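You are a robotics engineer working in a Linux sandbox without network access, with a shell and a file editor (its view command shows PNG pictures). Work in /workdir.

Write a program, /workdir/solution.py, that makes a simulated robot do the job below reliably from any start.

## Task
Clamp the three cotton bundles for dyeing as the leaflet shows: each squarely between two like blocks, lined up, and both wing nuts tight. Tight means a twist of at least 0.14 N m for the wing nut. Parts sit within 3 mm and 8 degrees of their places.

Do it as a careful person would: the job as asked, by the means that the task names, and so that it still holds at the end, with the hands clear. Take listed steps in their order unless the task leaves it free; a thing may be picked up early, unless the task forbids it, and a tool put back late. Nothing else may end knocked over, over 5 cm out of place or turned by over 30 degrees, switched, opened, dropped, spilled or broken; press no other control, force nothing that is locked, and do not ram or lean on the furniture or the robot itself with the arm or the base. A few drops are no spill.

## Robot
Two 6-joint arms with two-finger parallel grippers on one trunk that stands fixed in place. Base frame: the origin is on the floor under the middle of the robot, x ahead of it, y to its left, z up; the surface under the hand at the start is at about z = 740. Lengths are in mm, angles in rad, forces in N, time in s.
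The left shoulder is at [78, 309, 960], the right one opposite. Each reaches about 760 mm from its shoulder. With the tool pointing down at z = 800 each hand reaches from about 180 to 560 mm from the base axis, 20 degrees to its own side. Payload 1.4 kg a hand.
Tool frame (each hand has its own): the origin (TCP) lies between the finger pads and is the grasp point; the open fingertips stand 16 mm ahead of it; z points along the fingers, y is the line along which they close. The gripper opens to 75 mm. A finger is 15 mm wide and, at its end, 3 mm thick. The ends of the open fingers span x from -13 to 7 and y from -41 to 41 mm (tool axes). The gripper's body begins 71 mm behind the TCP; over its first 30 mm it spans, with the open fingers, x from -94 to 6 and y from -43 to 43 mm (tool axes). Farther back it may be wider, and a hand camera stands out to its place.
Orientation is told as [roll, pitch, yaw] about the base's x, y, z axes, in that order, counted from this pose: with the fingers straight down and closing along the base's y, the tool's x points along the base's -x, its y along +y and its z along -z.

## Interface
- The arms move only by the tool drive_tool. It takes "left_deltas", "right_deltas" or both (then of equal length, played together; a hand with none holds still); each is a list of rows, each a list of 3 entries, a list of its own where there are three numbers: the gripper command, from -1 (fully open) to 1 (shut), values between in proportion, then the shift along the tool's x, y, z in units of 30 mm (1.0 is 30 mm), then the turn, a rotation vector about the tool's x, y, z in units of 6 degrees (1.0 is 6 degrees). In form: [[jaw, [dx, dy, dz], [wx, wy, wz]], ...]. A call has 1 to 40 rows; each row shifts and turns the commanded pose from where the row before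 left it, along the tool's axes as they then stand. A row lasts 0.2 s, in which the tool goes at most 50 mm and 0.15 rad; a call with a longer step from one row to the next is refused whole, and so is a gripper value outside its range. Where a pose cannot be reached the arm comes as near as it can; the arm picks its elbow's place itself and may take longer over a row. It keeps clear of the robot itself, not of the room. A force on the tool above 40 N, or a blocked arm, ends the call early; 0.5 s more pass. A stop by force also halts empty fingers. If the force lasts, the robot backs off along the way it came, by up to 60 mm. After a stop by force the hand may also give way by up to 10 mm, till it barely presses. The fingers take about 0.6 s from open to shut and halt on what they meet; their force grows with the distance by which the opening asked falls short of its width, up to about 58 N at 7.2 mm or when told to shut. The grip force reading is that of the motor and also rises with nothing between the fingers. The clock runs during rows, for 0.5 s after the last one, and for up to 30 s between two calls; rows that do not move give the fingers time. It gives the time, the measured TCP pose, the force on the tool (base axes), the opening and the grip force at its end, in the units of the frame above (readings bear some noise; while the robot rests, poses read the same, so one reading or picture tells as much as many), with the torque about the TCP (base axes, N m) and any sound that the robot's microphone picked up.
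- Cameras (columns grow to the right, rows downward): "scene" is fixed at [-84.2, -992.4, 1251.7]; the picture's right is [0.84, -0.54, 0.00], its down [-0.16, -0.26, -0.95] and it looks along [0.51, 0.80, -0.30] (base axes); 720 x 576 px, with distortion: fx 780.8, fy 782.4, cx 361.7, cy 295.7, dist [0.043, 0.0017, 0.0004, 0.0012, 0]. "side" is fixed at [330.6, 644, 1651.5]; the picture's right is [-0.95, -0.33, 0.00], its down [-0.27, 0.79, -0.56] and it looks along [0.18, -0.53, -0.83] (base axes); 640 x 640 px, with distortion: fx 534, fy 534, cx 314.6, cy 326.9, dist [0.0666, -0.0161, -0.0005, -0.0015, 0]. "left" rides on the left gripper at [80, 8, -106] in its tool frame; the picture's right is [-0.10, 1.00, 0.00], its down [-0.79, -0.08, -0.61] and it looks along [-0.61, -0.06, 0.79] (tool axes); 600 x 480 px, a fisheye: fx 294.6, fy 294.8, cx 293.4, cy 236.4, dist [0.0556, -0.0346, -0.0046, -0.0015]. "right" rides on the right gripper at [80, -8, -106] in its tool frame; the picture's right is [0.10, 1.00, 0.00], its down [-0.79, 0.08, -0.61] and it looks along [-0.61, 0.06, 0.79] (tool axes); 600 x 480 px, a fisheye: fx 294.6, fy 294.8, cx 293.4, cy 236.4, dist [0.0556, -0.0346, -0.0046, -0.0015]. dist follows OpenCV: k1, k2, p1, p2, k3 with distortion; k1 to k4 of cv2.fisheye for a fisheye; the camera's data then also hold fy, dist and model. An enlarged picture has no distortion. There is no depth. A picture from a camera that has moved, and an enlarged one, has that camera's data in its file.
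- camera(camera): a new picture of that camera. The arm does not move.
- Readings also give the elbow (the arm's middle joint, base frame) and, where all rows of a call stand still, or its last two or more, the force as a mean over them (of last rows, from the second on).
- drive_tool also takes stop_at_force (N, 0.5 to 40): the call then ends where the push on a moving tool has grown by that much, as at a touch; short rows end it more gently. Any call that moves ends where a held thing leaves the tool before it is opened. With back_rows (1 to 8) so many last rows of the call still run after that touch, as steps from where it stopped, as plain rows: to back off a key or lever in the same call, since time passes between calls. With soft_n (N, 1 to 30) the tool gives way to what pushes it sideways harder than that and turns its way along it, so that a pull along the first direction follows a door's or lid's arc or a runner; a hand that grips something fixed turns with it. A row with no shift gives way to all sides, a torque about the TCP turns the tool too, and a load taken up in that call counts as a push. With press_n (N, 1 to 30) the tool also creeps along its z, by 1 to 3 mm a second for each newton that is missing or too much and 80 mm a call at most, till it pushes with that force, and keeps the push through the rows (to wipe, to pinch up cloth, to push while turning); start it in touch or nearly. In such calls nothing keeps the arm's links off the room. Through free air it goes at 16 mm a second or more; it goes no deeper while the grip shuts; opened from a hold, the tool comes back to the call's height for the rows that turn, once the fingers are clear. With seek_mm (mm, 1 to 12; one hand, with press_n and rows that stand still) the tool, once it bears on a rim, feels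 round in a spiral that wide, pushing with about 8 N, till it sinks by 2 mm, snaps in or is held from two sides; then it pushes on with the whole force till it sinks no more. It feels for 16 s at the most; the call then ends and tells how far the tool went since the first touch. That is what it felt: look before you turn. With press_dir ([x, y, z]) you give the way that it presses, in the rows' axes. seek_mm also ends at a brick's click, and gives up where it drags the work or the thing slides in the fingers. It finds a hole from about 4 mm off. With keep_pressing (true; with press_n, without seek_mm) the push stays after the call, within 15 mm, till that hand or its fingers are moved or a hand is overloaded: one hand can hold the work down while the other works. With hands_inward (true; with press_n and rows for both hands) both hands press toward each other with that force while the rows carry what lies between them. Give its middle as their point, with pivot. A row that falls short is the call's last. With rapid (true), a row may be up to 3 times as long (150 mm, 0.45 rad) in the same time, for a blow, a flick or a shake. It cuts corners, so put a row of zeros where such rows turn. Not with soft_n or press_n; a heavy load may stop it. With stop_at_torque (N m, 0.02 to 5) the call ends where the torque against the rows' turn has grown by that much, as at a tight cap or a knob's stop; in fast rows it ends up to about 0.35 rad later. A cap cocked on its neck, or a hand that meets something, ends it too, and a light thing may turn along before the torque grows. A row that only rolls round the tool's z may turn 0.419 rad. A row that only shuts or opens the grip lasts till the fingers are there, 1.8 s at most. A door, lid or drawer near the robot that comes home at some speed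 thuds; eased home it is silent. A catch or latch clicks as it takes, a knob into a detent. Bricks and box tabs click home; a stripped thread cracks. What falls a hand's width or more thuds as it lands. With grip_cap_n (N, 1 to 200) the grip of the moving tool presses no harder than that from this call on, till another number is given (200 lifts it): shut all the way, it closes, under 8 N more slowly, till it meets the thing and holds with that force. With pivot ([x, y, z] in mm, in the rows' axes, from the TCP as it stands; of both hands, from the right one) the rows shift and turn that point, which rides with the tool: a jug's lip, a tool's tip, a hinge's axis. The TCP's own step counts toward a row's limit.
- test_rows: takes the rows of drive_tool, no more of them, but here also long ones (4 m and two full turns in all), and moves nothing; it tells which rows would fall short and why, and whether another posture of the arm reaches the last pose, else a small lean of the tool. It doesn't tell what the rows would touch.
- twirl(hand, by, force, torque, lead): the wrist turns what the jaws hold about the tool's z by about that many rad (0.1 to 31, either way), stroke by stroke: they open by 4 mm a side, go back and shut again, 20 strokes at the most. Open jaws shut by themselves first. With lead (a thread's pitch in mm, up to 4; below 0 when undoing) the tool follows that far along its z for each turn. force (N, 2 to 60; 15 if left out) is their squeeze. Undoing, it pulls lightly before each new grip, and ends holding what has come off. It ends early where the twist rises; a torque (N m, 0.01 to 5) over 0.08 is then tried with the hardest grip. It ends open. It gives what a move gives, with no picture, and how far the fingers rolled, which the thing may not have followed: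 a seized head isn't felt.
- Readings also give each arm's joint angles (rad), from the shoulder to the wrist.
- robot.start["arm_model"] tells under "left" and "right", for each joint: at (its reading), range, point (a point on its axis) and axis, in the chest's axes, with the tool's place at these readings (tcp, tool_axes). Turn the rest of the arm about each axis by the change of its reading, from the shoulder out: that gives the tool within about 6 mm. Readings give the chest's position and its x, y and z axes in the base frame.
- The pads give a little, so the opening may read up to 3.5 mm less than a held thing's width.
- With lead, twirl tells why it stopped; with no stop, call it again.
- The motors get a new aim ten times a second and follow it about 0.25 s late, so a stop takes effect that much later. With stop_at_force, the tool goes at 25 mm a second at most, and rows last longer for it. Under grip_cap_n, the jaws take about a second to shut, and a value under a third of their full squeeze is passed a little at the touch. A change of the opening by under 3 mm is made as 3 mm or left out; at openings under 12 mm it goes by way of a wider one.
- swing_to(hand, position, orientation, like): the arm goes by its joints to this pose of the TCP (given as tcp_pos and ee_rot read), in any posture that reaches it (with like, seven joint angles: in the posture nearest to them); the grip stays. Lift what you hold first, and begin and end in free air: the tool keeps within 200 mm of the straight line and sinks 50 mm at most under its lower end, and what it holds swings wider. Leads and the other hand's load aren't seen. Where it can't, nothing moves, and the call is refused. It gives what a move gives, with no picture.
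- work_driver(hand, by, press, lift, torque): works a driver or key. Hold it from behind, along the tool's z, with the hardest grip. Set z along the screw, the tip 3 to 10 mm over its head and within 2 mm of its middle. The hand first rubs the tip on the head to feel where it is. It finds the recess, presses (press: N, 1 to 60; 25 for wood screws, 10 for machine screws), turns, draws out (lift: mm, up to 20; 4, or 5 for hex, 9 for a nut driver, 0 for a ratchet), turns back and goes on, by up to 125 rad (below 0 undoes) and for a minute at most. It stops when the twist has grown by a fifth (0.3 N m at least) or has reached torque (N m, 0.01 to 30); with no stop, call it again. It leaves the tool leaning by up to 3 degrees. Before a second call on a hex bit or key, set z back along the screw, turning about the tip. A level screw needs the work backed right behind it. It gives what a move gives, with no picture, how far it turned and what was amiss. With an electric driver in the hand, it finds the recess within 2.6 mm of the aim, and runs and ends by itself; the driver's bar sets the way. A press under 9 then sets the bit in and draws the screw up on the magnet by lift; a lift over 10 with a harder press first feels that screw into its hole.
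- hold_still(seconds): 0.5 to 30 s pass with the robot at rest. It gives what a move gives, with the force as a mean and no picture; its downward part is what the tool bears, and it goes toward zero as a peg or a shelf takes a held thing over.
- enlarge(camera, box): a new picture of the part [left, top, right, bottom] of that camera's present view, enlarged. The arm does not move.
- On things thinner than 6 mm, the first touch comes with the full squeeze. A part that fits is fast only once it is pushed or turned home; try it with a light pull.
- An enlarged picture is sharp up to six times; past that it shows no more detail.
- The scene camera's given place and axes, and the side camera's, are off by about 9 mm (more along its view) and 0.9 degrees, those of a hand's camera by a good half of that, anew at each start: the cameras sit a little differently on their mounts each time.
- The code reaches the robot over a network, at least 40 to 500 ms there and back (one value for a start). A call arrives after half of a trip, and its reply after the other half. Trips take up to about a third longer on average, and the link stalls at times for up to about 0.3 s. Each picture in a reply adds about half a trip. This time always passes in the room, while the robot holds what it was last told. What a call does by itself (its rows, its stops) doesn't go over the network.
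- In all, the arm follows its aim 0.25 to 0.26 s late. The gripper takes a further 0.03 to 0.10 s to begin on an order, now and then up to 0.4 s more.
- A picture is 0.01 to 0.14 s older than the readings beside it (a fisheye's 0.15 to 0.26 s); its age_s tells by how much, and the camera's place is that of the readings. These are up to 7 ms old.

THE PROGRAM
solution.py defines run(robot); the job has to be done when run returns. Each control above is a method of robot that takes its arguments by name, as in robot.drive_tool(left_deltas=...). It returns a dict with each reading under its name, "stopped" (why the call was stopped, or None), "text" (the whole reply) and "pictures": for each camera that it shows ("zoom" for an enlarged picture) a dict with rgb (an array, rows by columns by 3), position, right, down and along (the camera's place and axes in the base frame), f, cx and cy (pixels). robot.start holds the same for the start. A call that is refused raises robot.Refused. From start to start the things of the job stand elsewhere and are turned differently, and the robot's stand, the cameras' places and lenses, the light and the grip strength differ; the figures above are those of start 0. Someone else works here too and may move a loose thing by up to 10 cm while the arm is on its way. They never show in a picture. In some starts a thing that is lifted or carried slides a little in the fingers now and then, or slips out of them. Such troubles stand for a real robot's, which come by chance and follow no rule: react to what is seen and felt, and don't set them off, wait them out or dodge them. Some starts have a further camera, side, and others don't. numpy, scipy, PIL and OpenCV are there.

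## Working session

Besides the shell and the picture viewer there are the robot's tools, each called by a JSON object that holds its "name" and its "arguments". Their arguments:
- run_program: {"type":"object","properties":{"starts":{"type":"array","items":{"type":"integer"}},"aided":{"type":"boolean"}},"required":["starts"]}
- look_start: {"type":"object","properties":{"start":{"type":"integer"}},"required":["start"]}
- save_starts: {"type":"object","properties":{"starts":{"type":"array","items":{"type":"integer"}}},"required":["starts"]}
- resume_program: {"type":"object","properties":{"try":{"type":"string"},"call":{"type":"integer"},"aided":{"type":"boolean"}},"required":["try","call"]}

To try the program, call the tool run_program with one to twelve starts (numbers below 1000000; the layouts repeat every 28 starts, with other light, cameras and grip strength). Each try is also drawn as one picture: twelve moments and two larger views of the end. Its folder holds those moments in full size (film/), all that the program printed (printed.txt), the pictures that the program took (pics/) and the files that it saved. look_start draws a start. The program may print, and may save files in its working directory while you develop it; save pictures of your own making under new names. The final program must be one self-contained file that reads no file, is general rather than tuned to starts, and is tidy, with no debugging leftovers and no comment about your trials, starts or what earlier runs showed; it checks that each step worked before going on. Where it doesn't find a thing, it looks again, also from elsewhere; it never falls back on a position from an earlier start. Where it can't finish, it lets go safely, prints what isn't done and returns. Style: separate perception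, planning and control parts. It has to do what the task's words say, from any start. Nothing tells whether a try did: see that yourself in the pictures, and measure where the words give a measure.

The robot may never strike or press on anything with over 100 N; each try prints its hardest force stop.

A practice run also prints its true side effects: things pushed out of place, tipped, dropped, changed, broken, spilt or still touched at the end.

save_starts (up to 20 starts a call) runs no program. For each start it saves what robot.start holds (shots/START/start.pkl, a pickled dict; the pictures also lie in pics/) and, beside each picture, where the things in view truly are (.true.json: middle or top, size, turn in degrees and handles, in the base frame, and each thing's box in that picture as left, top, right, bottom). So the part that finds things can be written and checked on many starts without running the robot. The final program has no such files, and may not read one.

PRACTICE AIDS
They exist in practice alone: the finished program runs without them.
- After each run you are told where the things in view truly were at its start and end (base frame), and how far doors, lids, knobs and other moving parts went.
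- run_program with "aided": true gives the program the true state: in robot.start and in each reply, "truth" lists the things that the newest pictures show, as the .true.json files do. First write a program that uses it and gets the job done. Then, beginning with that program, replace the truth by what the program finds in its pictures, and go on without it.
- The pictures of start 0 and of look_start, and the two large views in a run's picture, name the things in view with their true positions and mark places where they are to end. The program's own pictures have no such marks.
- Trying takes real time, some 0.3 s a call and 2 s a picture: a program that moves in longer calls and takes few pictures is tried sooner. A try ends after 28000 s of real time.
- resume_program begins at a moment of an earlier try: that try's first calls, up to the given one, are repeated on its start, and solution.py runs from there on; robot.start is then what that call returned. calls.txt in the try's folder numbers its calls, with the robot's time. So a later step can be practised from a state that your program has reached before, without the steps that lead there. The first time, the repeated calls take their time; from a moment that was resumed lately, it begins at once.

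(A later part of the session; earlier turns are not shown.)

```bash
cd /workdir/dev && wc -l *.py *.sh && cat p0_geometry.py p1_shapes.py
```

```text
    11 build.py
    40 common.py
    22 e1.py
    34 e2.py
    22 e3.py
    23 e4.py
    22 fitview.py
     7 g1.py
    26 g10.py
    42 g11.py
    31 g12.py
    33 g2.py
    21 g3.py
    12 g4.py
    28 g5.py
    32 g6.py
     9 g7.py
     7 g8.py
    40 g9.py
    25 kin.py
    24 lib.py
     9 m_slab.py
    14 m_track.py
    12 mont.py
   111 p0_geometry.py
   181 p1_shapes.py
   301 p2_vision.py
   227 p3_arm.py
   185 p4_scene.py
   235 p5_plan.py
    95 p6_control.py
   300 p7_job.py
    36 t_cam.py
    17 t_draw.py
    13 t_leaf.py
    40 t_plan.py
    43 t_replay.py
    27 t_size.py
   103 tail.py
    45 v0.py
     4 lg.sh
  2509 total
"""Clamp three cotton bundles between like resist blocks, as the dye clamp's leaflet shows.

The file has five parts: geometry, shapes of the parts, perception, planning and control,
and the job itself.  Lengths are in mm, angles in rad; a pose is a 4 x 4 matrix.
"""
import functools
import itertools
import math
from dataclasses import dataclass, field

import cv2
import numpy as np
from scipy.ndimage import gaussian_filter1d
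from scipy.spatial import ConvexHull
from scipy.spatial.transform import Rotation

# ======================================================================================
# Geometry
# ======================================================================================

TABLE_Z = 740.0
DEG = math.pi / 180
FINGERS_DOWN = np.diag([-1.0, 1.0, -1.0])


def rotation(vector):
    return cv2.Rodrigues(np.asarray(vector, float))[0]


def rotation_vector(matrix):
    return Rotation.from_matrix(matrix).as_rotvec()


def pose(rot=None, position=(0, 0, 0)):
    out = np.eye(4)
    if rot is not None:
        out[:3, :3] = rot
    out[:3, 3] = position
    return out


def shift(x=0.0, y=0.0, z=0.0):
    return pose(None, (x, y, z))


def turn(x=0.0, y=0.0, z=0.0):
    return pose(rotation((x, y, z)))


def level_pose(x, y, z, yaw):
    return pose(rotation((0, 0, yaw)), (x, y, z))


def tool_pose(position, yaw, pitch=0.0):
    """The tool heading along yaw, its fingers raised forward from straight down by pitch."""
    return pose(rotation((0, 0, yaw)) @ rotation((0, -pitch, 0)) @ FINGERS_DOWN, position)


def inverse(t):
    return pose(t[:3, :3].T, -t[:3, :3].T @ t[:3, 3])


def apply(t, points):
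    return np.asarray(points, float) @ t[:3, :3].T + t[:3, 3]


def twist_pose(twist):
    return pose(rotation(twist[3:]), twist[:3])


def twist_between(a, b):
    """The shift and turn, in a's axes, that lead from pose a to pose b."""
    step = inverse(a) @ b
    return np.r_[step[:3, 3], rotation_vector(step[:3, :3])]


def adjoint(t):
    """The matrix that takes a twist in the axes of pose t to the axes in which t is given."""
    out = np.zeros((6, 6))
    out[:3, :3] = out[3:, 3:] = t[:3, :3]
    out[:3, 3:] = np.cross(t[:3, 3], t[:3, :3].T).T
    return out


def blend(a, b, share):
    return a @ twist_pose(twist_between(a, b) * share)


def yaw_of(t):
    return math.atan2(t[1, 0], t[0, 0])


def tilt_of(t):
    return math.acos(min(1.0, abs(t[2, 2])))


def wrap(angle, period=2 * math.pi):
    return (angle + period / 2) % period - period / 2


def heading(yaw):
    return np.array([math.cos(yaw), math.sin(yaw), 0.0])


def length(vector):
    return float(np.linalg.norm(vector))


def unit(vectors):
    return vectors / (np.linalg.norm(vectors, axis=-1, keepdims=True) + 1e-12)



# ======================================================================================
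# Shapes
# ======================================================================================

class Solid:
    """A convex body with sample points along its edges; a bevel takes so much off the sharp ones."""

    def __init__(self, vertices, spacing=2.5, bevel=0.0):
        self.vertices = np.asarray(vertices, float)
        hull = ConvexHull(self.vertices)
        self.planes = np.unique(hull.equations.round(5), axis=0)
        points, tangents, normals = [], [], []
        for face, (corners, neighbours) in enumerate(zip(hull.simplices, hull.neighbors)):
            for k, other in enumerate(neighbours):
                pair = hull.equations[[face, other], :3]
                if other < face or pair[0] @ pair[1] > 0.99999:
                    continue
                a, b = self.vertices[np.delete(corners, k)]
                count = max(1, round(length(b - a) / spacing))
                points += [a + (b - a) * (i + 0.5) / count for i in range(count)]
                tangents += [unit(b - a)] * count
                normals += [pair] * count
        self.points, self.tangents, self.normals = map(np.array, (points, tangents, normals))
        self.sharp = (self.normals[:, 0] * self.normals[:, 1]).sum(1) < 0.75
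        self.points -= bevel * unit(self.normals.sum(1)) * self.sharp[:, None]

    def keep_edges(self, kept):
        self.points, self.tangents, self.normals, self.sharp = (
            rows[kept] for rows in (self.points, self.tangents, self.normals, self.sharp))

    def distance(self, points):
        """About how far the points lie outside; negative inside."""
        return (points @ self.planes[:, :3].T + self.planes[:, 3]).max(-1)

    def hides(self, eye, points, margin):
        """Which of the lines of sight from the eye to the points pass through the body."""
        at_eye = self.planes[:, :3] @ eye + self.planes[:, 3] - margin
        slope = (points - eye) @ self.planes[:, :3].T
        cross = -at_eye / np.where(np.abs(slope) < 1e-9, 1e-9, slope)
        enter = np.where(slope < 0, cross, 0).max(1)
        leave = np.where(slope >= 0, cross, 1).min(1)
        return enter < np.minimum(leave, 1)


def polygon(corners, radius, centre=(0, 0), phase=0.0):
    angles = phase + np.arange(corners) * 2 * math.pi / corners
    return np.c_[np.cos(angles), np.sin(angles)] * radius + centre


def circle(radius, centre=(0, 0), corners=32):
    return polygon(corners, radius * (1 + 4 / corners ** 2), centre)


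def rectangle(x, y, centre=(0, 0)):
    return np.array([(x, y), (-x, y), (-x, -y), (x, -y)]) / 2 + centre


def triangle(side, centre=(0, 0)):
    return polygon(3, side / math.sqrt(3), centre, math.pi / 2)


def loft(lower, bottom, upper, top, spacing=2.5, bevel=0.0):
    return Solid([(*corner, bottom) for corner in lower] + [(*corner, top) for corner in upper], spacing, bevel)


def prism(outline, bottom, top, spacing=2.5, bevel=0.0):
    return loft(outline, bottom, outline, top, spacing, bevel)


def rim(outline, z, spacing=2.5):
    """Rows of point and tangent along the rim of a recess in an upper face."""
    solid = prism(outline, z - 5, z, spacing)
    return np.c_[solid.points, solid.tangents][solid.points[:, 2] > z - 1e-6]


@dataclass(eq=False)
class Shape:
    """A kind of thing.  A part's origin is the middle of its underside."""
    name: str
    solids: list
    symmetry: float = 2 * math.pi        # the least turn about z that leaves it alike
    rims: list = field(default_factory=list)
    rods: list = field(default_factory=list)        # upright steel: x, y, bottom, top, radius
    coloured: int = 1                    # so many of the solids have the thing's own colour
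    outline_only: bool = False           # the edges between its own faces cannot be made out

    def __post_init__(self):
        self.bodies = self.solids + [prism(circle(r, (x, y), 8), bottom, top) for x, y, bottom, top, r in self.rods]
        self.corners = np.vstack([body.vertices for body in self.bodies])
        self.points = np.vstack([body.points for body in self.bodies])
        self.height = float(self.corners[:, 2].max())
        self.radius = float(np.linalg.norm(self.corners[:, :2], axis=1).max())

    def edges(self, eye):
        """Rows for the edges seen from the eye: point, tangent, way out of the outline, rod's radius."""
        rows = [np.c_[points, np.zeros((len(points), 4))] for points in self.rims]
        for index, solid in enumerate(self.solids):
            facing = np.einsum('nk,nfk->nf', unit(eye - solid.points), solid.normals)
            outline = (facing > 0).sum(1) == 1
            outward = solid.normals.sum(1) * outline[:, None] * (index < self.coloured)
            seen = outline | (solid.sharp & (facing.min(1) > 0.08) & (not self.outline_only))
            rows.append(np.c_[solid.points, solid.tangents, outward, np.zeros(len(seen))][seen])
        rows = np.vstack(rows)
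        if len(self.bodies) > 1:
            rows = rows[~self.hides(eye, rows[:, :3])]
        rods = [(x, y, z, 0, 0, 1, 0, 0, 0, r) for x, y, bottom, top, r in self.rods
                for z in np.arange(bottom + 5, top - 3, 2.0)]
        return np.vstack([rows, np.reshape(rods, (-1, 10))])

    def likenesses(self):
        """Turns about z that leave the shape alike; eighteen for a round one."""
        step = max(self.symmetry, math.pi / 9)
        return [turn(z=k * step) for k in range(round(2 * math.pi / step))]

    def turned_like(self, place, wanted):
        """The shape at this place, under the pose that is turned most nearly like the wanted one."""
        angle = yaw_of(inverse(place) @ wanted)
        return place @ turn(z=angle - wrap(angle, self.symmetry))

    def hides(self, eye, points, margin=-0.2):
        return np.any([body.hides(eye, points, margin) for body in self.bodies], axis=0)

    def distance(self, points):
        return np.min([body.distance(points) for body in self.bodies], axis=0)


BOARD_TOP, POCKET_FLOOR, STUD_TOP = 16.0, 12.0, 87.5
STUDS = (-130.0, 130.0)
POCKETS = {'round': (-76.0, 0.0), 'square': (0.0, 0.0), 'triangle': (76.0, -4.0)}
WING = [(5.0, 1.0), (13.1, 4.8), (18.0, 11.2), (18.0, 15.4), (15.6, 20.0), (10.5, 19.2), (5.0, 8.0)]

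BASE = Shape(
    'base',
    [prism(rectangle(300, 72), 1, BOARD_TOP, 4)]
    + [loft(circle(2.9, (x, 0), 12), STUD_TOP - 2, circle(1.9, (x, 0), 12), STUD_TOP) for x in STUDS],
    rims=[rim(circle(19.6, POCKETS['round']), BOARD_TOP),
          rim(rectangle(34.4, 34.4, POCKETS['square']), BOARD_TOP, 3),
          rim(triangle(45.6, POCKETS['triangle']), BOARD_TOP, 3)],
    rods=[(x, 0, BOARD_TOP, STUD_TOP - 2, 2.9) for x in STUDS])
BLOCKS = [Shape('round', [prism(circle(18.85, corners=48), 0, 16, bevel=0.3)], DEG),
          Shape('square', [prism(rectangle(33.6, 33.6), 0, 16, bevel=0.4)], math.pi / 2),
          Shape('triangle', [prism(triangle(43.3), 0, 16, bevel=0.5)], 2 * math.pi / 3)]
BUNDLE = Shape('bundle', [prism(rectangle(52, 52), 0, 20, bevel=0.5)], math.pi / 2, outline_only=True)
BAR = Shape('bar', [prism(rectangle(300, 40), 0, 12, 3)], math.pi,
            [rim(circle(3.7, (x, 0), 20), 12) for x in STUDS])
NUT = Shape(
    'nut',
    [prism(circle(9.45), 0.5, 2.0), loft(circle(6.66, corners=24), 2.0, circle(6.15, corners=24), 10.2, 1.6)]
    + [Solid([(side * x, y, z) for x, z in WING for y in (-1.6, 1.6)], 1.6) for side in (-1, 1)],
    math.pi, [rim(circle(3.48), 10.2)], coloured=0)

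# Cuts through a finger in the tool's frame: z, back x, front x, thickness.
FINGER = [(16.0, -6.5, 6.5, 2.5), (-12.8, -31.8, 7.8, 6.3), (-51.0, -65.0, 9.0, 21.3)]
FINGER_ROOT = [(-12.8, -38.0, 7.8, 6.3), (-42.0, -96.0, 9.0, 20.0), (-70.0, -96.0, 9.0, 26.0)]
WIDEST_OPENING = 75
PALM = Shape('palm', [prism(rectangle(107, 130, (-42.5, 0)), -102, -58, 12)])
WRIST_AND_CAMERA = [prism(rectangle(90, 80, (-44, 0)), -200, -102, 20), prism(rectangle(30, 46, (86, 0)), -127, -94, 10)]


def finger_solids(opening, cuts, spacing):
    return [Solid([(x, side * (opening / 2 + y), z) for z, back, front, thickness in pair
                   for x in (back, front) for y in (0, thickness)], spacing)
            for side in (-1, 1) for pair in zip(cuts, cuts[1:])]


@functools.lru_cache(maxsize=None)
def finger_shape(opening):
    """Both fingers as the hand's camera sees them, in the tool's frame."""
    solids = finger_solids(opening, FINGER, 2.5)
    for solid in solids:
        solid.keep_edges(np.abs(solid.points[:, 2] - FINGER[1][0]) > 0.1)
    return Shape('finger', solids, coloured=len(solids), outline_only=True)


@functools.lru_cache(maxsize=None)
def gripper_shape(opening):
    """The room that the whole hand takes, in the tool's frame."""
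    fingers = finger_solids(opening, FINGER[:2], 7) + finger_solids(opening, FINGER_ROOT, 14)
    return Shape('gripper', fingers + PALM.solids + WRIST_AND_CAMERA)
```

```bash
cd /workdir/dev && cat p2_vision.py
```

```text
# ======================================================================================
# Perception: fitting shapes to pictures
# ======================================================================================

def ramp(value, low, high):
    return np.clip((value - low) / (high - low), 0, 1)


def colour_share(rgb, name):
    """How much each pixel looks like the named kind of part, or like the table (0 to 1)."""
    r, g, b = np.moveaxis(rgb, -1, 0)
    top = rgb.max(-1) + 8
    if name == 'table':
        return ramp((np.minimum(g, b) - r) / top, 0.08, 0.20) * ramp((b - g) / top, 0.36, 0.24)
    if name == 'round':
        return ramp((r - g) / top, 0.15, 0.45) * ramp((g - b) / (np.abs(r - b) + 8), 0.22, 0.12)
    if name == 'square':
        return ramp((np.minimum(r, g) - b) / top, 0.28, 0.42) * ramp((r - g) / top, 0.32, 0.22)
    if name == 'triangle':
        return ramp((b - np.maximum(r, g)) / top, 0.16, 0.34)
    if name == 'bundle':
        return ramp((top - 8 - rgb.min(-1)) / top, 0.22, 0.10) * ramp(top, 70, 110)
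    if name == 'bar':
        return ramp((r - g) / top, 0.03, 0.18) * ramp((g - b) / (np.abs(r - b) + 4), 0.03, 0.13)
    if name == 'finger':
        return ramp(top, 75, 45)
    if name == 'base':
        return ramp((r - g) / top, -0.14, -0.04) * ramp(top, 50, 80)
    return 1 - colour_share(rgb, 'table')


def sample(image, uv):
    uv = np.ascontiguousarray(uv, np.float32)
    return cv2.remap(image, uv[..., 0], uv[..., 1], cv2.INTER_LINEAR, borderMode=cv2.BORDER_REPLICATE)


class View:
    """A picture with its lens.  Whatever stands in `screens` hides the things behind it."""

    def __init__(self, picture):
        self.rgb = np.asarray(picture['rgb'], np.float32)
        self.focal = np.array([picture['f'], picture.get('fy', picture['f'])])
        self.centre = np.array([picture['cx'], picture['cy']])
        self.fisheye = picture['dist'] if picture.get('model') == 'fisheye' else None
        self.size = np.array(self.rgb.shape[1::-1])
        axes = np.column_stack([picture['right'], picture['down'], picture['along']])
        self.pose = pose(Rotation.from_matrix(axes).as_matrix(), picture['position'])
        self.screens = []                # (shape, pose in the camera's frame, margin)
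        self._shares = {}

    def _fisheye_radius(self, angle):
        return angle * np.polyval([*self.fisheye[::-1], 1.0], angle * angle)

    def pixels(self, points):
        """Pixels of points given in the camera's frame."""
        if self.fisheye is None:
            return points[..., :2] / np.maximum(points[..., 2:], 1e-3) * self.focal + self.centre
        radius = np.hypot(points[..., 0], points[..., 1]) + 1e-9
        angle = np.minimum(np.arctan2(radius, points[..., 2]), 1.25)
        return points[..., :2] * (self._fisheye_radius(angle) / radius)[..., None] * self.focal + self.centre

    def rays(self, uv):
        flat = (np.asarray(uv, float) - self.centre) / self.focal
        if self.fisheye is None:
            return unit(np.concatenate([flat, np.ones_like(flat[..., :1])], -1))
        angles = np.linspace(0, 1.25, 200)
        angle = np.interp(np.linalg.norm(flat, axis=-1), self._fisheye_radius(angles), angles)
        return np.concatenate([unit(flat) * np.sin(angle)[..., None], np.cos(angle)[..., None]], -1)

    def on_level(self, uv, z):
        """Where in the room the pixels' lines of sight come down to the height z."""
        rays = self.rays(uv) @ self.pose[:3, :3].T
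        return self.pose[:3, 3] + rays * ((z - self.pose[2, 3]) / np.minimum(rays[..., 2:], -1e-3))

    def scale(self, point):
        """Pixels to a millimetre at a point in the camera's frame."""
        return self.focal[0] / length(point)

    def shows(self, points, border=4):
        """Which of the points in the camera's frame lie in the picture and are not hidden."""
        uv = self.pixels(points)
        seen = ((uv >= border) & (uv < self.size - border)).all(1) & (unit(points)[:, 2] > 0.5)
        for shape, place, margin in self.screens:
            back = inverse(place)
            seen &= ~shape.hides(back[:3, 3], apply(back, points), margin)
        return seen

    def share(self, name):
        if name not in self._shares:
            self._shares[name] = colour_share(cv2.GaussianBlur(self.rgb, (0, 0), 0.8), name)
        return self._shares[name]


@dataclass
class Edges:
    """The edge points of a shape that a view shows; normals point outward on the outline."""
    points: np.ndarray
    uv: np.ndarray
    normals: np.ndarray
    outline: np.ndarray
    half_widths: np.ndarray              # in pixels, where a point is the middle of a rod
    shown: float                         # their share of all the edges that face the camera


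def project_edges(view, shape, place):
    rows = shape.edges(inverse(place)[:3, 3])
    seen = view.shows(apply(place, rows[:, :3]))
    points, tangents, outward, radii = np.split(rows[seen], (3, 6, 9), axis=1)
    in_camera = apply(place, points)
    uv = view.pixels(in_camera)
    along = unit(view.pixels(apply(place, points + 0.1 * tangents)) - uv)
    normals = along[:, ::-1] * (1, -1)
    side = ((view.pixels(apply(place, points + 0.1 * outward)) - uv) * normals).sum(1)
    normals[side < 0] *= -1
    sideways = unit(np.cross(in_camera, tangents @ place[:3, :3].T))
    half_widths = np.abs(((view.pixels(in_camera + radii * sideways) - uv) * normals).sum(1))
    return Edges(points, uv, normals, outward.any(1), half_widths, float(seen.mean()))


def colour_slope(view, uv, normals, offsets):
    """The colour along each normal at evenly spaced offsets, and its rate of change."""
    line = uv[:, None] + normals[:, None] * offsets[:, None]
    along = (normals[:, ::-1] * (1, -1))[:, None]
    profile = sum(sample(view.rgb, line + k * along) for k in (-1.2, 0, 1.2)) / 3
    step = offsets[1] - offsets[0]
    return profile, gaussian_filter1d(profile, 0.8 / step, axis=1, order=1) / step


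def edge_strength(view, uv, normals, offsets):
    profile, slope = colour_slope(view, uv, normals, offsets)
    return np.linalg.norm(slope, axis=2) * np.sqrt(150 / (profile.max(2) + 25))


def rod_strength(view, uv, normals, half_widths, offsets):
    """How well a grey strip of the given width on a coloured ground fits at each offset."""
    def colour_at(across):
        line = uv[:, None] + normals[:, None] * (offsets + across[:, None])[..., None]
        along = (normals[:, ::-1] * (1, -1))[:, None]
        rgb = sum(sample(view.rgb, line + k * along) for k in (-1.5, 0, 1.5)) / 3
        return (rgb - rgb.mean(2, keepdims=True)) / (rgb.mean(2, keepdims=True) + 60)

    gap = 0.8 + 0.15 * half_widths
    steps = []
    for side in (-1, 1):
        inner, outer = (np.linalg.norm(colour_at(side * (0.93 * half_widths + k * gap)), axis=2) for k in (-1, 1))
        steps.append(np.maximum(outer - inner, 0))
    return gaussian_filter1d(150 * np.sqrt(steps[0] * steps[1]), 1.5, axis=1)


def find_edges(view, shape, edges, reach):
    """The offset along its normal to the picture's edge for each edge point, and its weight."""
    offsets = np.arange(-reach - 2, reach + 2.01, 0.5)
    strength = edge_strength(view, edges.uv, edges.normals, offsets)
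    rods = edges.half_widths > 0
    if rods.any():
        strength[rods] = rod_strength(view, edges.uv[rods], edges.normals[rods], edges.half_widths[rods], offsets)
    peaks = (strength >= np.roll(strength, 1, 1)) & (strength > np.roll(strength, -1, 1))
    peaks &= np.abs(offsets) <= reach
    merit = np.minimum(strength, 12 + 0.25 * strength) * peaks
    if edges.outline.any():
        line = edges.uv[:, None] + edges.normals[:, None] * offsets[:, None]
        inner, outer = (sample(view.share(shape.name), line + k * edges.normals[:, None]) for k in (-2.5, 2.5))
        merit *= np.where(edges.outline[:, None], 0.3 + np.clip(inner - outer, -0.25, 0.7), 1)
    best = np.argmax(merit * np.exp(-(offsets / reach) ** 2), axis=1).clip(1, len(offsets) - 2)
    rows = np.arange(len(best))
    a, b, c = (strength[rows, best + k] for k in (-1, 0, 1))
    fine = np.clip(0.5 * (a - c) / np.minimum(a - 2 * b + c, -1e-6), -1, 1)
    return offsets[best] + 0.5 * fine, ramp(merit[rows, best], 1.5, 8)


@dataclass
class Fit:
    """A shape's pose in a camera's frame, and what the picture says of a small twist from there."""
    place: np.ndarray
    support: float                       # the share of its edge points that lie on an edge
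    shown: float
    information: np.ndarray
    pull: np.ndarray                     # the information times the twist that the picture asks for


def edge_jacobian(view, edges, place):
    """The edge points' pixels, and how they move with a twist and with a swelling of the outline."""
    uv = view.pixels(apply(place, edges.points))
    slopes = np.stack([((view.pixels(apply(place, edges.points + 0.05 * axis)) - uv) * edges.normals).sum(1)
                       for axis in np.eye(3)], 1) / 0.05
    return uv, np.c_[slopes, np.cross(edges.points, slopes), edges.outline]


def shared_error(view, edges, place, grain):
    """The covariance of the error that blur and glare give to a fit, however many points it has."""
    middle = edges.points.mean(0)
    sight = middle - inverse(place)[:3, 3]
    angle = 2.5 * grain / np.ptp(edges.uv, axis=0).max()
    covariance = np.diag([(0.7 * grain / view.scale(sight)) ** 2] * 3 + [angle ** 2] * 3)
    covariance[:3, :3] += np.outer(sight, sight) * angle ** 2
    return adjoint(shift(*middle)) @ covariance @ adjoint(shift(*middle)).T


def refine(view, shape, place, anchor, doubt, reach):
    """Fit the shape's edges to the picture's; `doubt` is the covariance about `anchor`, in its axes."""
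    prior = np.linalg.inv(doubt)
    for reach in [*np.geomspace(reach, 2.5, 2 + int(2.5 * math.log(reach / 2.5))), 2.0]:
        edges = project_edges(view, shape, place)
        if len(edges.uv) < 12:
            return Fit(place, 0.0, edges.shown, np.zeros((6, 6)), np.zeros(6))
        grain = 0.3 + 0.08 * view.scale(apply(place, edges.points).mean(0))
        offsets, weights = find_edges(view, shape, edges, reach)
        targets = edges.uv + offsets[:, None] * edges.normals
        swelling = 0.0
        for scale in (0.6 * reach, 0.35 * reach, 0.3 * reach):
            uv, jacobian = edge_jacobian(view, edges, place)
            misses = ((targets - uv) * edges.normals).sum(1)
            trust = weights / (1 + ((misses - swelling * edges.outline) / max(scale, grain)) ** 2)
            weighted = jacobian * trust[:, None] / (4 * grain ** 2)
            full, pull = weighted.T @ jacobian, weighted.T @ misses
            stiffness = full[6, 6] + 1 / grain ** 2
            information = full[:6, :6] - np.outer(full[6, :6], full[6, :6]) / stiffness
            reduced = pull[:6] - full[6, :6] * pull[6] / stiffness
            step = np.linalg.solve(information + prior, reduced + prior @ twist_between(place, anchor))
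            swelling = (pull[6] - full[6, :6] @ step) / stiffness
            place = place @ twist_pose(step)
    close = np.exp(-((misses - swelling * edges.outline) / (0.5 + 2 * grain)) ** 2)
    damping = np.linalg.inv(np.eye(6) + information @ shared_error(view, edges, place, grain))
    return Fit(place, float(np.mean(weights * close)), edges.shown,
               damping @ information, damping @ (reduced - information @ step))


def slide_to_match(view, shape, place, reach):
    """Slide the shape across the picture by up to `reach` pixels; gives the best score and pose."""
    edges = project_edges(view, shape, place)
    if len(edges.uv) < 12:
        return -1.0, place
    some = np.flatnonzero(edges.half_widths == 0)[::max(1, len(edges.uv) // 110)]
    uv, normals, outline = edges.uv[some], edges.normals[some], edges.outline[some]
    step = max(1.0, reach / 20)
    grid = np.arange(-reach, reach + 0.01, step)
    slides = np.stack(np.meshgrid(grid, grid), -1).reshape(-1, 2)
    at = uv[:, None] + slides
    gap = (1.0 + step) * normals[:, None]
    across = np.linalg.norm(sample(view.rgb, at + gap) - sample(view.rgb, at - gap), axis=2)
    gap = gap[..., ::-1] * (1, -1)
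    along = np.linalg.norm(sample(view.rgb, at + gap) - sample(view.rgb, at - gap), axis=2)
    score = ramp(across - along, 4, 40).mean(0)
    if outline.any():
        at, gap = at[outline], (2.0 + step) * normals[outline, None]
        share = view.share(shape.name)
        score += (sample(share, at - gap) - sample(share, at + gap)).mean(0)
    score *= 1 - 0.1 * (slides ** 2).sum(1) / reach ** 2
    best = int(np.argmax(score))
    middle = uv.mean(0)
    before, after = view.rays([middle, middle + slides[best]])
    distance = length(apply(place, edges.points).mean(0))
    return float(score[best]), shift(*(after - before) * distance) @ place


def match(view, shape, expected, doubt):
    """The best fit of the shape about its expected pose in the camera's frame."""
    scale = view.scale(expected[:3, 3])
    slide = np.clip(3.5 * scale * math.sqrt(np.linalg.eigvalsh(doubt[:3, :3])[-1]), 5, 130)
    yaw_range = min(2.5 * math.sqrt(doubt[5, 5]), shape.symmetry / 2)
    count = int(yaw_range / max(5 / (scale * shape.radius), 0.05 if shape.radius > 60 else 0.2) + 0.5)
    slid = [slide_to_match(view, shape, expected @ turn(z=yaw), slide)
            for yaw in np.linspace(-yaw_range, yaw_range, 2 * count + 3)[1:-1]]
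    turning = math.sqrt(np.trace(doubt[3:5, 3:5]) + min(doubt[5, 5], 0.05 ** 2))
    reach = np.clip(scale * shape.radius * 2 * turning + slide / 15, 4, 20)
    fits = [refine(view, shape, place, expected, 4 * doubt, reach)
            for _, place in sorted(slid, key=lambda s: -s[0])[:3]]
    return max(fits, key=lambda fit: fit.support)


def colour_match(view, shape, place):
    """How far the shape's upper face, or else all that lies inside its outline, has the shape's colour."""
    points = shape.solids[0].points
    middle, matches = points.mean(0), []
    for inside in (points[points[:, 2] > points[:, 2].max() - 0.1] * (0.8, 0.8, 1), middle + 0.8 * (points - middle)):
        inside = apply(place, inside)
        inside = inside[view.shows(inside)]
        if shape.coloured and len(inside):
            matches.append(float(sample(view.share(shape.name), view.pixels(inside)[None]).mean()))
    return max(matches, default=1.0)


def patches(view, shape):
    """Poses in the room for the patches that have the shape's colour and size and lie on the table."""
    mask = (view.share(shape.name) > 0.5).astype(np.uint8)
    if shape is NUT:
        mask = cv2.morphologyEx(mask, cv2.MORPH_CLOSE, np.ones((3, 3)))
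    else:
        mask = cv2.morphologyEx(mask, cv2.MORPH_OPEN, np.ones((7, 7) if shape is BASE else (3, 3)))
    long, short = np.sort(np.ptp(shape.corners[:, :2], axis=0))[::-1]
    least = 0.4 if shape is NUT else 0.75
    count, labels, stats, _ = cv2.connectedComponentsWithStats(mask)
    for label in np.flatnonzero(stats[1:, cv2.CC_STAT_AREA] >= 25) + 1:
        patch = (labels == label).astype(np.uint8)
        around = cv2.dilate(patch, np.ones((11, 11))) > cv2.dilate(patch, np.ones((5, 5)))
        ground = view.on_level(np.argwhere(patch)[:, ::-1], TABLE_Z + 12)
        middle, sides, angle = cv2.minAreaRect(ground[:, :2].astype(np.float32))
        if (view.share('table')[around].mean() > 0.45
                and least * long < max(sides) < 1.2 * long + 35 and least * short < min(sides) < 1.2 * short + 35):
            yield level_pose(*middle, TABLE_Z, angle * DEG + (math.pi / 2 if sides[1] > sides[0] else 0))
```

```bash
cd /workdir/dev && cat p3_arm.py p4_scene.py
```

```text
# ======================================================================================
# Perception: one estimate of the arms' errors and the parts' places
# ======================================================================================

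UNKNOWNS = 132


class Estimate:
    """A Kalman filter over everything that the pictures tell about."""

    def __init__(self):
        self.covariance = np.zeros((UNKNOWNS, UNKNOWNS))
        self.unknowns = []

    def doubt(self, uncertain):
        return uncertain.slope @ self.covariance @ uncertain.slope.T + np.diag(np.square([0.1] * 3 + [0.001] * 3))

    def weigh(self, uncertain, fit):
        """The correction of all unknowns that a fit of this pose asks for, its gain, and its surprise."""
        doubt = self.doubt(uncertain)
        axes = np.kron(np.eye(2), uncertain.value[:3, :3].T @ fit.place[:3, :3])
        information = axes @ fit.information @ axes.T
        damping = np.linalg.inv(np.eye(6) + information @ doubt)
        force = damping @ (information @ twist_between(uncertain.value, fit.place) + axes @ fit.pull)
        spread = self.covariance @ uncertain.slope.T
        return spread @ force, spread @ damping @ information @ spread.T, math.sqrt(abs(force @ doubt @ force))

    def absorb(self, uncertain, fit):
        correction, gain, _ = self.weigh(uncertain, fit)
        self.covariance -= (gain + gain.T) / 2
        for unknown in self.unknowns:
            unknown.correct(correction[unknown.rows])


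class Uncertain:
    """A pose, and how a small twist of it depends on the estimate's unknowns."""

    def __init__(self, value, rows=slice(0, 0), slope=0.0):
        self.value = value
        self.slope = np.zeros((6, UNKNOWNS))
        self.slope[:, rows] = slope

    def __matmul__(self, other):
        return Uncertain(self.value @ other.value, slice(None), adjoint(inverse(other.value)) @ self.slope + other.slope)

    def inverse(self):
        return Uncertain(inverse(self.value), slice(None), -adjoint(self.value) @ self.slope)


class Unknown:
    """A pose or a list of numbers in the estimate; a spread is a list of standard deviations."""

    def __init__(self, estimate, value, spread):
        first = estimate.unknowns[-1].rows.stop if estimate.unknowns else 0
        self.rows = slice(first, first + len(spread))
        self.covariance = estimate.covariance
        self.value = value
        self.loosen(spread)
        estimate.unknowns.append(self)

    def loosen(self, spread, kept=1.0):
        self.covariance[self.rows] *= kept
        self.covariance[:, self.rows] *= kept
        self.covariance[self.rows, self.rows] += np.diag(np.square(spread))

    def reset(self, value, spread):
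        self.value = value
        self.loosen(spread, kept=0.0)

    def correct(self, step):
        self.value = self.value + step if self.value.ndim == 1 else self.value @ twist_pose(step)

    def uncertain(self):
        return Uncertain(self.value, self.rows, np.eye(6))


def spread(sideways, up, tilt, yaw):
    """Standard deviations of a twist, from millimetres and degrees."""
    return np.array([sideways, sideways, up, tilt * DEG, tilt * DEG, yaw * DEG])


SHOULDER_OUT, UPPER_ARM, FOREARM, WRIST_LINK = 20.0, 264.0, 252.2, 74.0
WRIST_IN_TOOL = np.array([-44.0, 0.0, -166.3])
JOINT_RANGES = np.array([(-1.6, 1.6), (-1.2, 1.9), (0.36, 2.65), (-1.1, 1.70), (-1.35, 1.35), (-1.98, 1.98)])
HAND_OUTPOSTS = [(80, 0, -106), (0, 25, -85), (0, -25, -85), (-70, 25, -85), (-70, -25, -85)]
PLATFORM_CORNER = (196, 450, 862)
ARM_ERRORS = np.r_[np.array([0.6, 1.0, 1.0, 4.0, 4.0, 6.0, 1.0, 1.0, 1.0, 0.25, 0.7, 0.25]) * DEG, 20, 20, 20]
DRIFT = spread(1.4, 1.0, 0.3, 0.25)


class Arm:
    """An arm's readings, and how its true pose differs from them.

    The joints are: azimuth, upper arm from upright, bend of elbow, bend of wrist, lean, roll.
    The errors are an offset for each, six terms of sag and a shift of the whole arm; what they
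    leave out is the drift, which holds only near the pose at which it was seen.
    """

    def __init__(self, name, estimate, reply):
        self.name = name
        self.side = 1 if name == 'left' else -1
        self.root = np.array([60.0, 300.0 * self.side, 960.0])
        self.errors = Unknown(estimate, np.zeros(len(ARM_ERRORS)), ARM_ERRORS)
        self.drift = Unknown(estimate, np.eye(4), DRIFT)
        self.mount = Unknown(estimate, np.eye(4), spread(4, 6, 0.5, 0.5))
        self.calibrated = False
        self.read = None
        self.note(reply)
        self.fisheye = View(reply['pictures'][name])
        self.lens = inverse(self.read) @ self.fisheye.pose
        usual = tool_pose(self.point(0.0, 420, 820), 0.0, 0.15)
        position_is_about_right = Fit(usual, 1.0, 1.0, np.diag([1 / 5 ** 2] * 3 + [0] * 3), np.zeros(6))
        estimate.absorb(self.uncertain(usual), position_is_about_right)

    def note(self, reply):
        turned = Rotation.from_euler('xyz', reply[self.name + '_ee_rot']).as_matrix()
        read = pose(turned @ FINGERS_DOWN, reply[self.name + '_tcp_pos'])
        self.opening = reply[self.name + '_grip_width']
        if self.read is not None:
            step = twist_between(self.read, read)
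            kept = math.exp(-(length(step[:3]) + 150 * length(step[3:])) / 150)
            self.drift.value = blend(np.eye(4), self.drift.value, kept)
            self.drift.loosen(DRIFT * math.sqrt(1 - kept ** 2), kept)
        self.read = read

    def point(self, azimuth, radius, z):
        return np.r_[(self.root + radius * heading(azimuth))[:2], z]

    def polar(self, point):
        x, y = point[:2] - self.root[:2]
        return math.atan2(y, x), math.hypot(x, y)

    def joints(self, tool):
        """The joint angles for a pose; beyond the arm's length, those of the stretched arm."""
        x, y, z = apply(tool, WRIST_IN_TOOL) - self.root
        azimuth = math.atan2(y, x)
        local = rotation((0, 0, -azimuth)) @ tool[:3, :3]
        lean = math.asin(max(-1.0, min(1.0, local[1, 2])))
        slope = math.atan2(local[0, 2], local[2, 2]) % (2 * math.pi)
        roll = math.atan2(-local[1, 0], local[1, 1])
        out = math.hypot(x, y) - SHOULDER_OUT - WRIST_LINK * math.sin(slope)
        up = z - WRIST_LINK * math.cos(slope)
        cosine = (out * out + up * up - UPPER_ARM ** 2 - FOREARM ** 2) / (2 * UPPER_ARM * FOREARM)
        elbow = math.acos(max(-1.0, min(1.0, cosine)))
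        upper = math.atan2(out, up) - math.atan2(FOREARM * math.sin(elbow), UPPER_ARM + FOREARM * math.cos(elbow))
        return np.array([azimuth, upper, elbow, slope - upper - elbow, lean, roll])

    def forward(self, joints):
        azimuth, upper, elbow, wrist, lean, roll = joints
        slopes = np.cumsum([upper, elbow, wrist])
        links = np.array([UPPER_ARM, FOREARM, WRIST_LINK])
        centre = self.point(azimuth, SHOULDER_OUT + links @ np.sin(slopes), self.root[2] + links @ np.cos(slopes))
        turned = Rotation.from_euler('ZYX', (azimuth, slopes[2], -lean)).as_matrix() @ rotation((0, 0, -roll))
        return pose(turned, centre - turned @ WRIST_IN_TOOL)

    def true_pose(self, read, errors=None):
        errors = self.errors.value if errors is None else errors
        joints = self.joints(read)
        upper, forearm, hand = np.cumsum(joints[1:4])
        sag = errors[6:12] * np.sin([upper, forearm, hand, joints[5] + math.pi / 2, joints[4], joints[5]])
        bent = joints + errors[:6] + (0, sag[0], sag[1], sag[2] + sag[3], sag[4] + sag[5], 0)
        return shift(*errors[12:]) @ self.forward(bent) @ inverse(self.forward(joints)) @ read

    def reading_for(self, tool, rounds=3):
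        """What the arm must read for the tool to truly stand at this pose."""
        read = tool
        for _ in range(rounds):
            read = read @ inverse(self.true_pose(read) @ self.drift.value) @ tool
        return read

    def slack(self, tool):
        """How far the joints stay inside their ranges at this pose; below zero it is out of reach."""
        joints = self.joints(self.reading_for(tool, rounds=1))
        return float(np.minimum(joints - JOINT_RANGES[:, 0], JOINT_RANGES[:, 1] - joints).min())

    def meets_body(self, tool):
        """Whether the camera or the hand would come too near the robot's platform or the arm's own foot."""
        outposts = apply(self.reading_for(tool, rounds=1), HAND_OUTPOSTS)
        return bool((np.abs(outposts) < PLATFORM_CORNER).all(1).any()) or self.polar(outposts[0])[1] < 105

    @property
    def pose(self):
        return self.true_pose(self.read) @ self.drift.value

    def uncertain(self, read=None):
        read = self.read if read is None else read
        tool = self.true_pose(read)
        slope = [twist_between(tool, self.true_pose(read, self.errors.value + 1e-4 * step)) / 1e-4
                 for step in np.eye(len(ARM_ERRORS))]
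        return Uncertain(tool, self.errors.rows, np.transpose(slope)) @ self.drift.uncertain()

    def camera_in_tool(self):
        return Uncertain(self.lens) @ self.mount.uncertain()


ON_TABLE = spread(1000, 0.3, 0.3, 60)
NUDGED = spread(2.5, 0.3, 0.3, 4)
IN_FINGERS = spread(2.5, 2.0, 3, 3)


class Part:
    """A thing of the job.  Its holder is None for the table, else the base or an arm."""

    def __init__(self, shape, estimate):
        self.shape = shape
        self.local = Unknown(estimate, np.eye(4), ON_TABLE)
        self.holder = None
        self.found = False

    def put(self, holder, place, doubt):
        """From now on the part moves with this holder; `place` is its pose in the room."""
        self.holder = holder
        self.local.reset(place if holder is None else inverse(holder.pose) @ place,
                         np.r_[doubt[:5], min(doubt[5], self.shape.symmetry / 4)])

    @property
    def pose(self):
        return self.local.value if self.holder is None else self.holder.pose @ self.local.value

    @property
    def position(self):
        return self.pose[:3, 3]

    def uncertain(self):
        return self.local.uncertain() if self.holder is None else self.holder.uncertain() @ self.local.uncertain()


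# ======================================================================================
# Perception: looking with the hands' cameras
# ======================================================================================

GOOD_SUPPORT = 0.5
FISHEYE_SIZE = np.array([600, 480])


def flat_on_table(place):
    return level_pose(*place[:2, 3], TABLE_Z, yaw_of(place))


class Scene:
    """All that is known of the arms, the table and the parts, and the ways to learn more."""

    def __init__(self, robot):
        self.robot = robot
        self.estimate = Estimate()
        self.arms = [Arm(name, self.estimate, robot.start) for name in ('left', 'right')]
        kinds = BLOCKS * 2 + [BUNDLE] * 3 + [BAR, BASE] + [NUT] * 2
        self.parts = [Part(shape, self.estimate) for shape in kinds]
        self.base = self.parts[kinds.index(BASE)]
        self.table_outline = np.zeros((0, 2), np.float32)

    def standing(self, *but):
        """The parts whose places are known and that no hand holds."""
        return [part for part in self.parts if part.found and not isinstance(part.holder, Arm) and part not in but]

    def room_on_table(self, point):
        """How far a point lies inside the table's edge."""
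        return cv2.pointPolygonTest(self.table_outline, (float(point[0]), float(point[1])), True)

    # ---------------------------------------------------------------- pictures

    def _view(self, arm, reply):
        view = View(next(iter(reply['pictures'].values())))
        view.arm = arm
        return view

    def wide_view(self, arm):
        return self._view(arm, self.robot.camera(camera=arm.name))

    def close_view(self, arm, points, border):
        """An enlarged picture that holds the points in the room, with so many pixels about them."""
        uv = arm.fisheye.pixels(apply(inverse(arm.pose @ arm.camera_in_tool().value), points))
        half = np.clip(np.ptp(uv, axis=0).max() / 2 + border, 50, 160)
        middle = np.clip((uv.min(0) + uv.max(0)) / 2, half, FISHEYE_SIZE - half)
        box = [int(side) for side in (*(middle - half), *(middle + half))]
        return self._view(arm, self.robot.enlarge(camera=arm.name, box=box))

    def _stage(self, view, part=None):
        """Give the view its present best pose, and as screens all that may hide the part."""
        tool = inverse(view.arm.camera_in_tool().value)
        view.pose = view.arm.pose @ inverse(tool)
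        view.screens = [(finger_shape(round(view.arm.opening)), tool, 1.5), (PALM, tool, 2.0)]
        for other in self.parts:
            if part is not None and other.found and other is not part:
                margin = 1.5 if other.position[2] > part.position[2] + 3 else -0.5
                view.screens.append((other.shape, inverse(view.pose) @ other.pose, margin))

    def _in_camera(self, view, part):
        if part.holder is view.arm:
            return view.arm.camera_in_tool().inverse() @ part.local.uncertain()
        return (view.arm.uncertain() @ view.arm.camera_in_tool()).inverse() @ part.uncertain()

    # ---------------------------------------------------------------- measuring

    def calibrate_camera(self, arm):
        """Learn from the open fingers where the camera sits on the hand."""
        view = self._view(arm, self.robot.enlarge(camera=arm.name, box=[170, 120, 430, 380]))
        expected = arm.camera_in_tool().inverse()
        view.screens = [(PALM, expected.value, 8.0)]
        fit = max((match(view, finger_shape(WIDEST_OPENING), shift(z=depth) @ expected.value, self.estimate.doubt(expected))
                   for depth in (0, -5, 5, -10, 10, -15, 15)), key=lambda fit: fit.support)
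        arm.calibrated = fit.support > 0.7
        if arm.calibrated:
            self.estimate.absorb(expected, fit)

    def shown(self, view, part):
        """The share of the part's edges that the view should show."""
        self._stage(view, part)
        return project_edges(view, part.shape, inverse(view.pose) @ part.pose).shown

    def _fit(self, view, part, known=np.zeros((6, 6))):
        self._stage(view, part)
        expected = self._in_camera(view, part)
        doubt = np.linalg.inv(np.linalg.inv(self.estimate.doubt(expected)) + known)
        fit = match(view, part.shape, expected.value, doubt)
        if fit.shown < 0.12 or colour_match(view, part.shape, fit.place) < 0.35:
            fit.support = 0.0
        return fit

    def measure(self, view, part):
        """Look for the part about where it is thought to be, and learn from it if it is there."""
        fit = self._fit(view, part)
        if fit.support < GOOD_SUPPORT:
            return False
        expected = self._in_camera(view, part)
        if self.estimate.weigh(expected, fit)[2] > 4.5:
            part.local.loosen(3 * (NUDGED if part.holder is None else IN_FINGERS))
        self.estimate.absorb(self._in_camera(view, part), fit)
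        return True

    def _adopt(self, view, part, guesses):
        """Give the part the place of a patch, if its shape fits there."""
        before, fits = part.pose, []
        for guess in guesses:
            part.put(None, guess, ON_TABLE)
            sight = unit(apply(inverse(guess), view.pose[:3, 3]))
            known = np.diag([0, 0, 0, 0, 0, (3 * DEG) ** -2 if part.shape.radius > 60 else 0.0])
            known[:3, :3] = (np.eye(3) - np.outer(sight, sight)) / 4 ** 2
            fits.append(self._fit(view, part, known))
        fit = max(fits, key=lambda fit: fit.support)
        if fit.support < GOOD_SUPPORT + 0.1 or fit.shown < 0.7:
            part.put(None, before, ON_TABLE)
            return False
        part.put(None, flat_on_table(view.pose @ fit.place), ON_TABLE)
        self.estimate.absorb(self._in_camera(view, part), fit)
        part.found = True
        return True

    def _taken(self, view, place):
        """Whether a known part stands at this place or hides it."""
        point = place[:3, 3] + (0, 0, 10)
        for other in (part for part in self.parts if part.found):
            back = inverse(other.pose)
            if other.shape.hides(apply(back, view.pose[:3, 3]), apply(back, [point]), 7.0)[0]:
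                return True
        return False

    def discover(self, view):
        """Search a wide view for the parts whose places are not known."""
        for shape in BLOCKS + [BUNDLE, BAR, BASE, NUT]:
            missing = [part for part in self.parts if part.shape is shape and not part.found]
            self._stage(view)
            for place in list(patches(view, shape))[:6] if missing else []:
                self._stage(view)
                clear = view.shows(apply(inverse(view.pose), [place[:3, 3]]))[0]
                if not missing or not clear or self._taken(view, place) or length(place[:3, 3] - view.pose[:3, 3]) > 560:
                    continue
                part = min(missing, key=lambda part: length(part.position - place[:3, 3]))
                source = self.close_view(view.arm, [place[:3, 3] + (0, 0, 10)], 50) if shape is NUT else view
                if self._adopt(source, part, [place, place @ turn(z=math.pi)] if shape is BASE else [place]):
                    missing.remove(part)

    def _note_table(self, view):
        self._stage(view)
        mask = cv2.erode((view.share('table') > 0.7).astype(np.uint8), np.ones((7, 7)))
        _, labels, stats, _ = cv2.connectedComponentsWithStats(mask)
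        large = np.isin(labels, np.flatnonzero(stats[1:, cv2.CC_STAT_AREA] > 3000) + 1)
        ground = view.on_level(np.argwhere(large)[::7, ::-1], TABLE_Z)
        ground = ground[np.linalg.norm(ground - view.pose[:3, 3], axis=1) < 500, :2].astype(np.float32)
        if len(ground):
            self.table_outline = cv2.convexHull(np.vstack([self.table_outline, ground]))[:, 0]

    def measure_closely(self, arm, part, points=None):
        """Measure the part in an enlarged picture of it, or of these points in the room."""
        if points is None:
            points = apply(part.pose, part.shape.corners)
        return self.measure(self.close_view(arm, points, 14), part)

    def scan(self, arm):
        """Take a wide view: follow up the parts on the table, note which are gone, find missing ones.

        Gives the parts that were seen.
        """
        view = self.wide_view(arm)
        seen = []
        for part in sorted(self.standing(), key=lambda part: length(part.position - arm.pose[:3, 3]) - part.shape.radius):
            shown = self.shown(view, part)
            distance = length(part.position - view.pose[:3, 3])
            if part.holder is not None or shown < (0.12 if part is self.base else 0.3) or distance > (260 if part.shape is NUT else 480):
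                continue
            if self.measure(view, part):
                seen.append(part)
            elif shown > 0.75 and distance < 380 and part.shape is not NUT:
                part.found = False
        unknown = [part for part in self.parts if not part.found]
        self.discover(view)
        seen += [part for part in unknown if part.found]
        if len(seen) > 1:
            self._note_table(view)
        return seen
```

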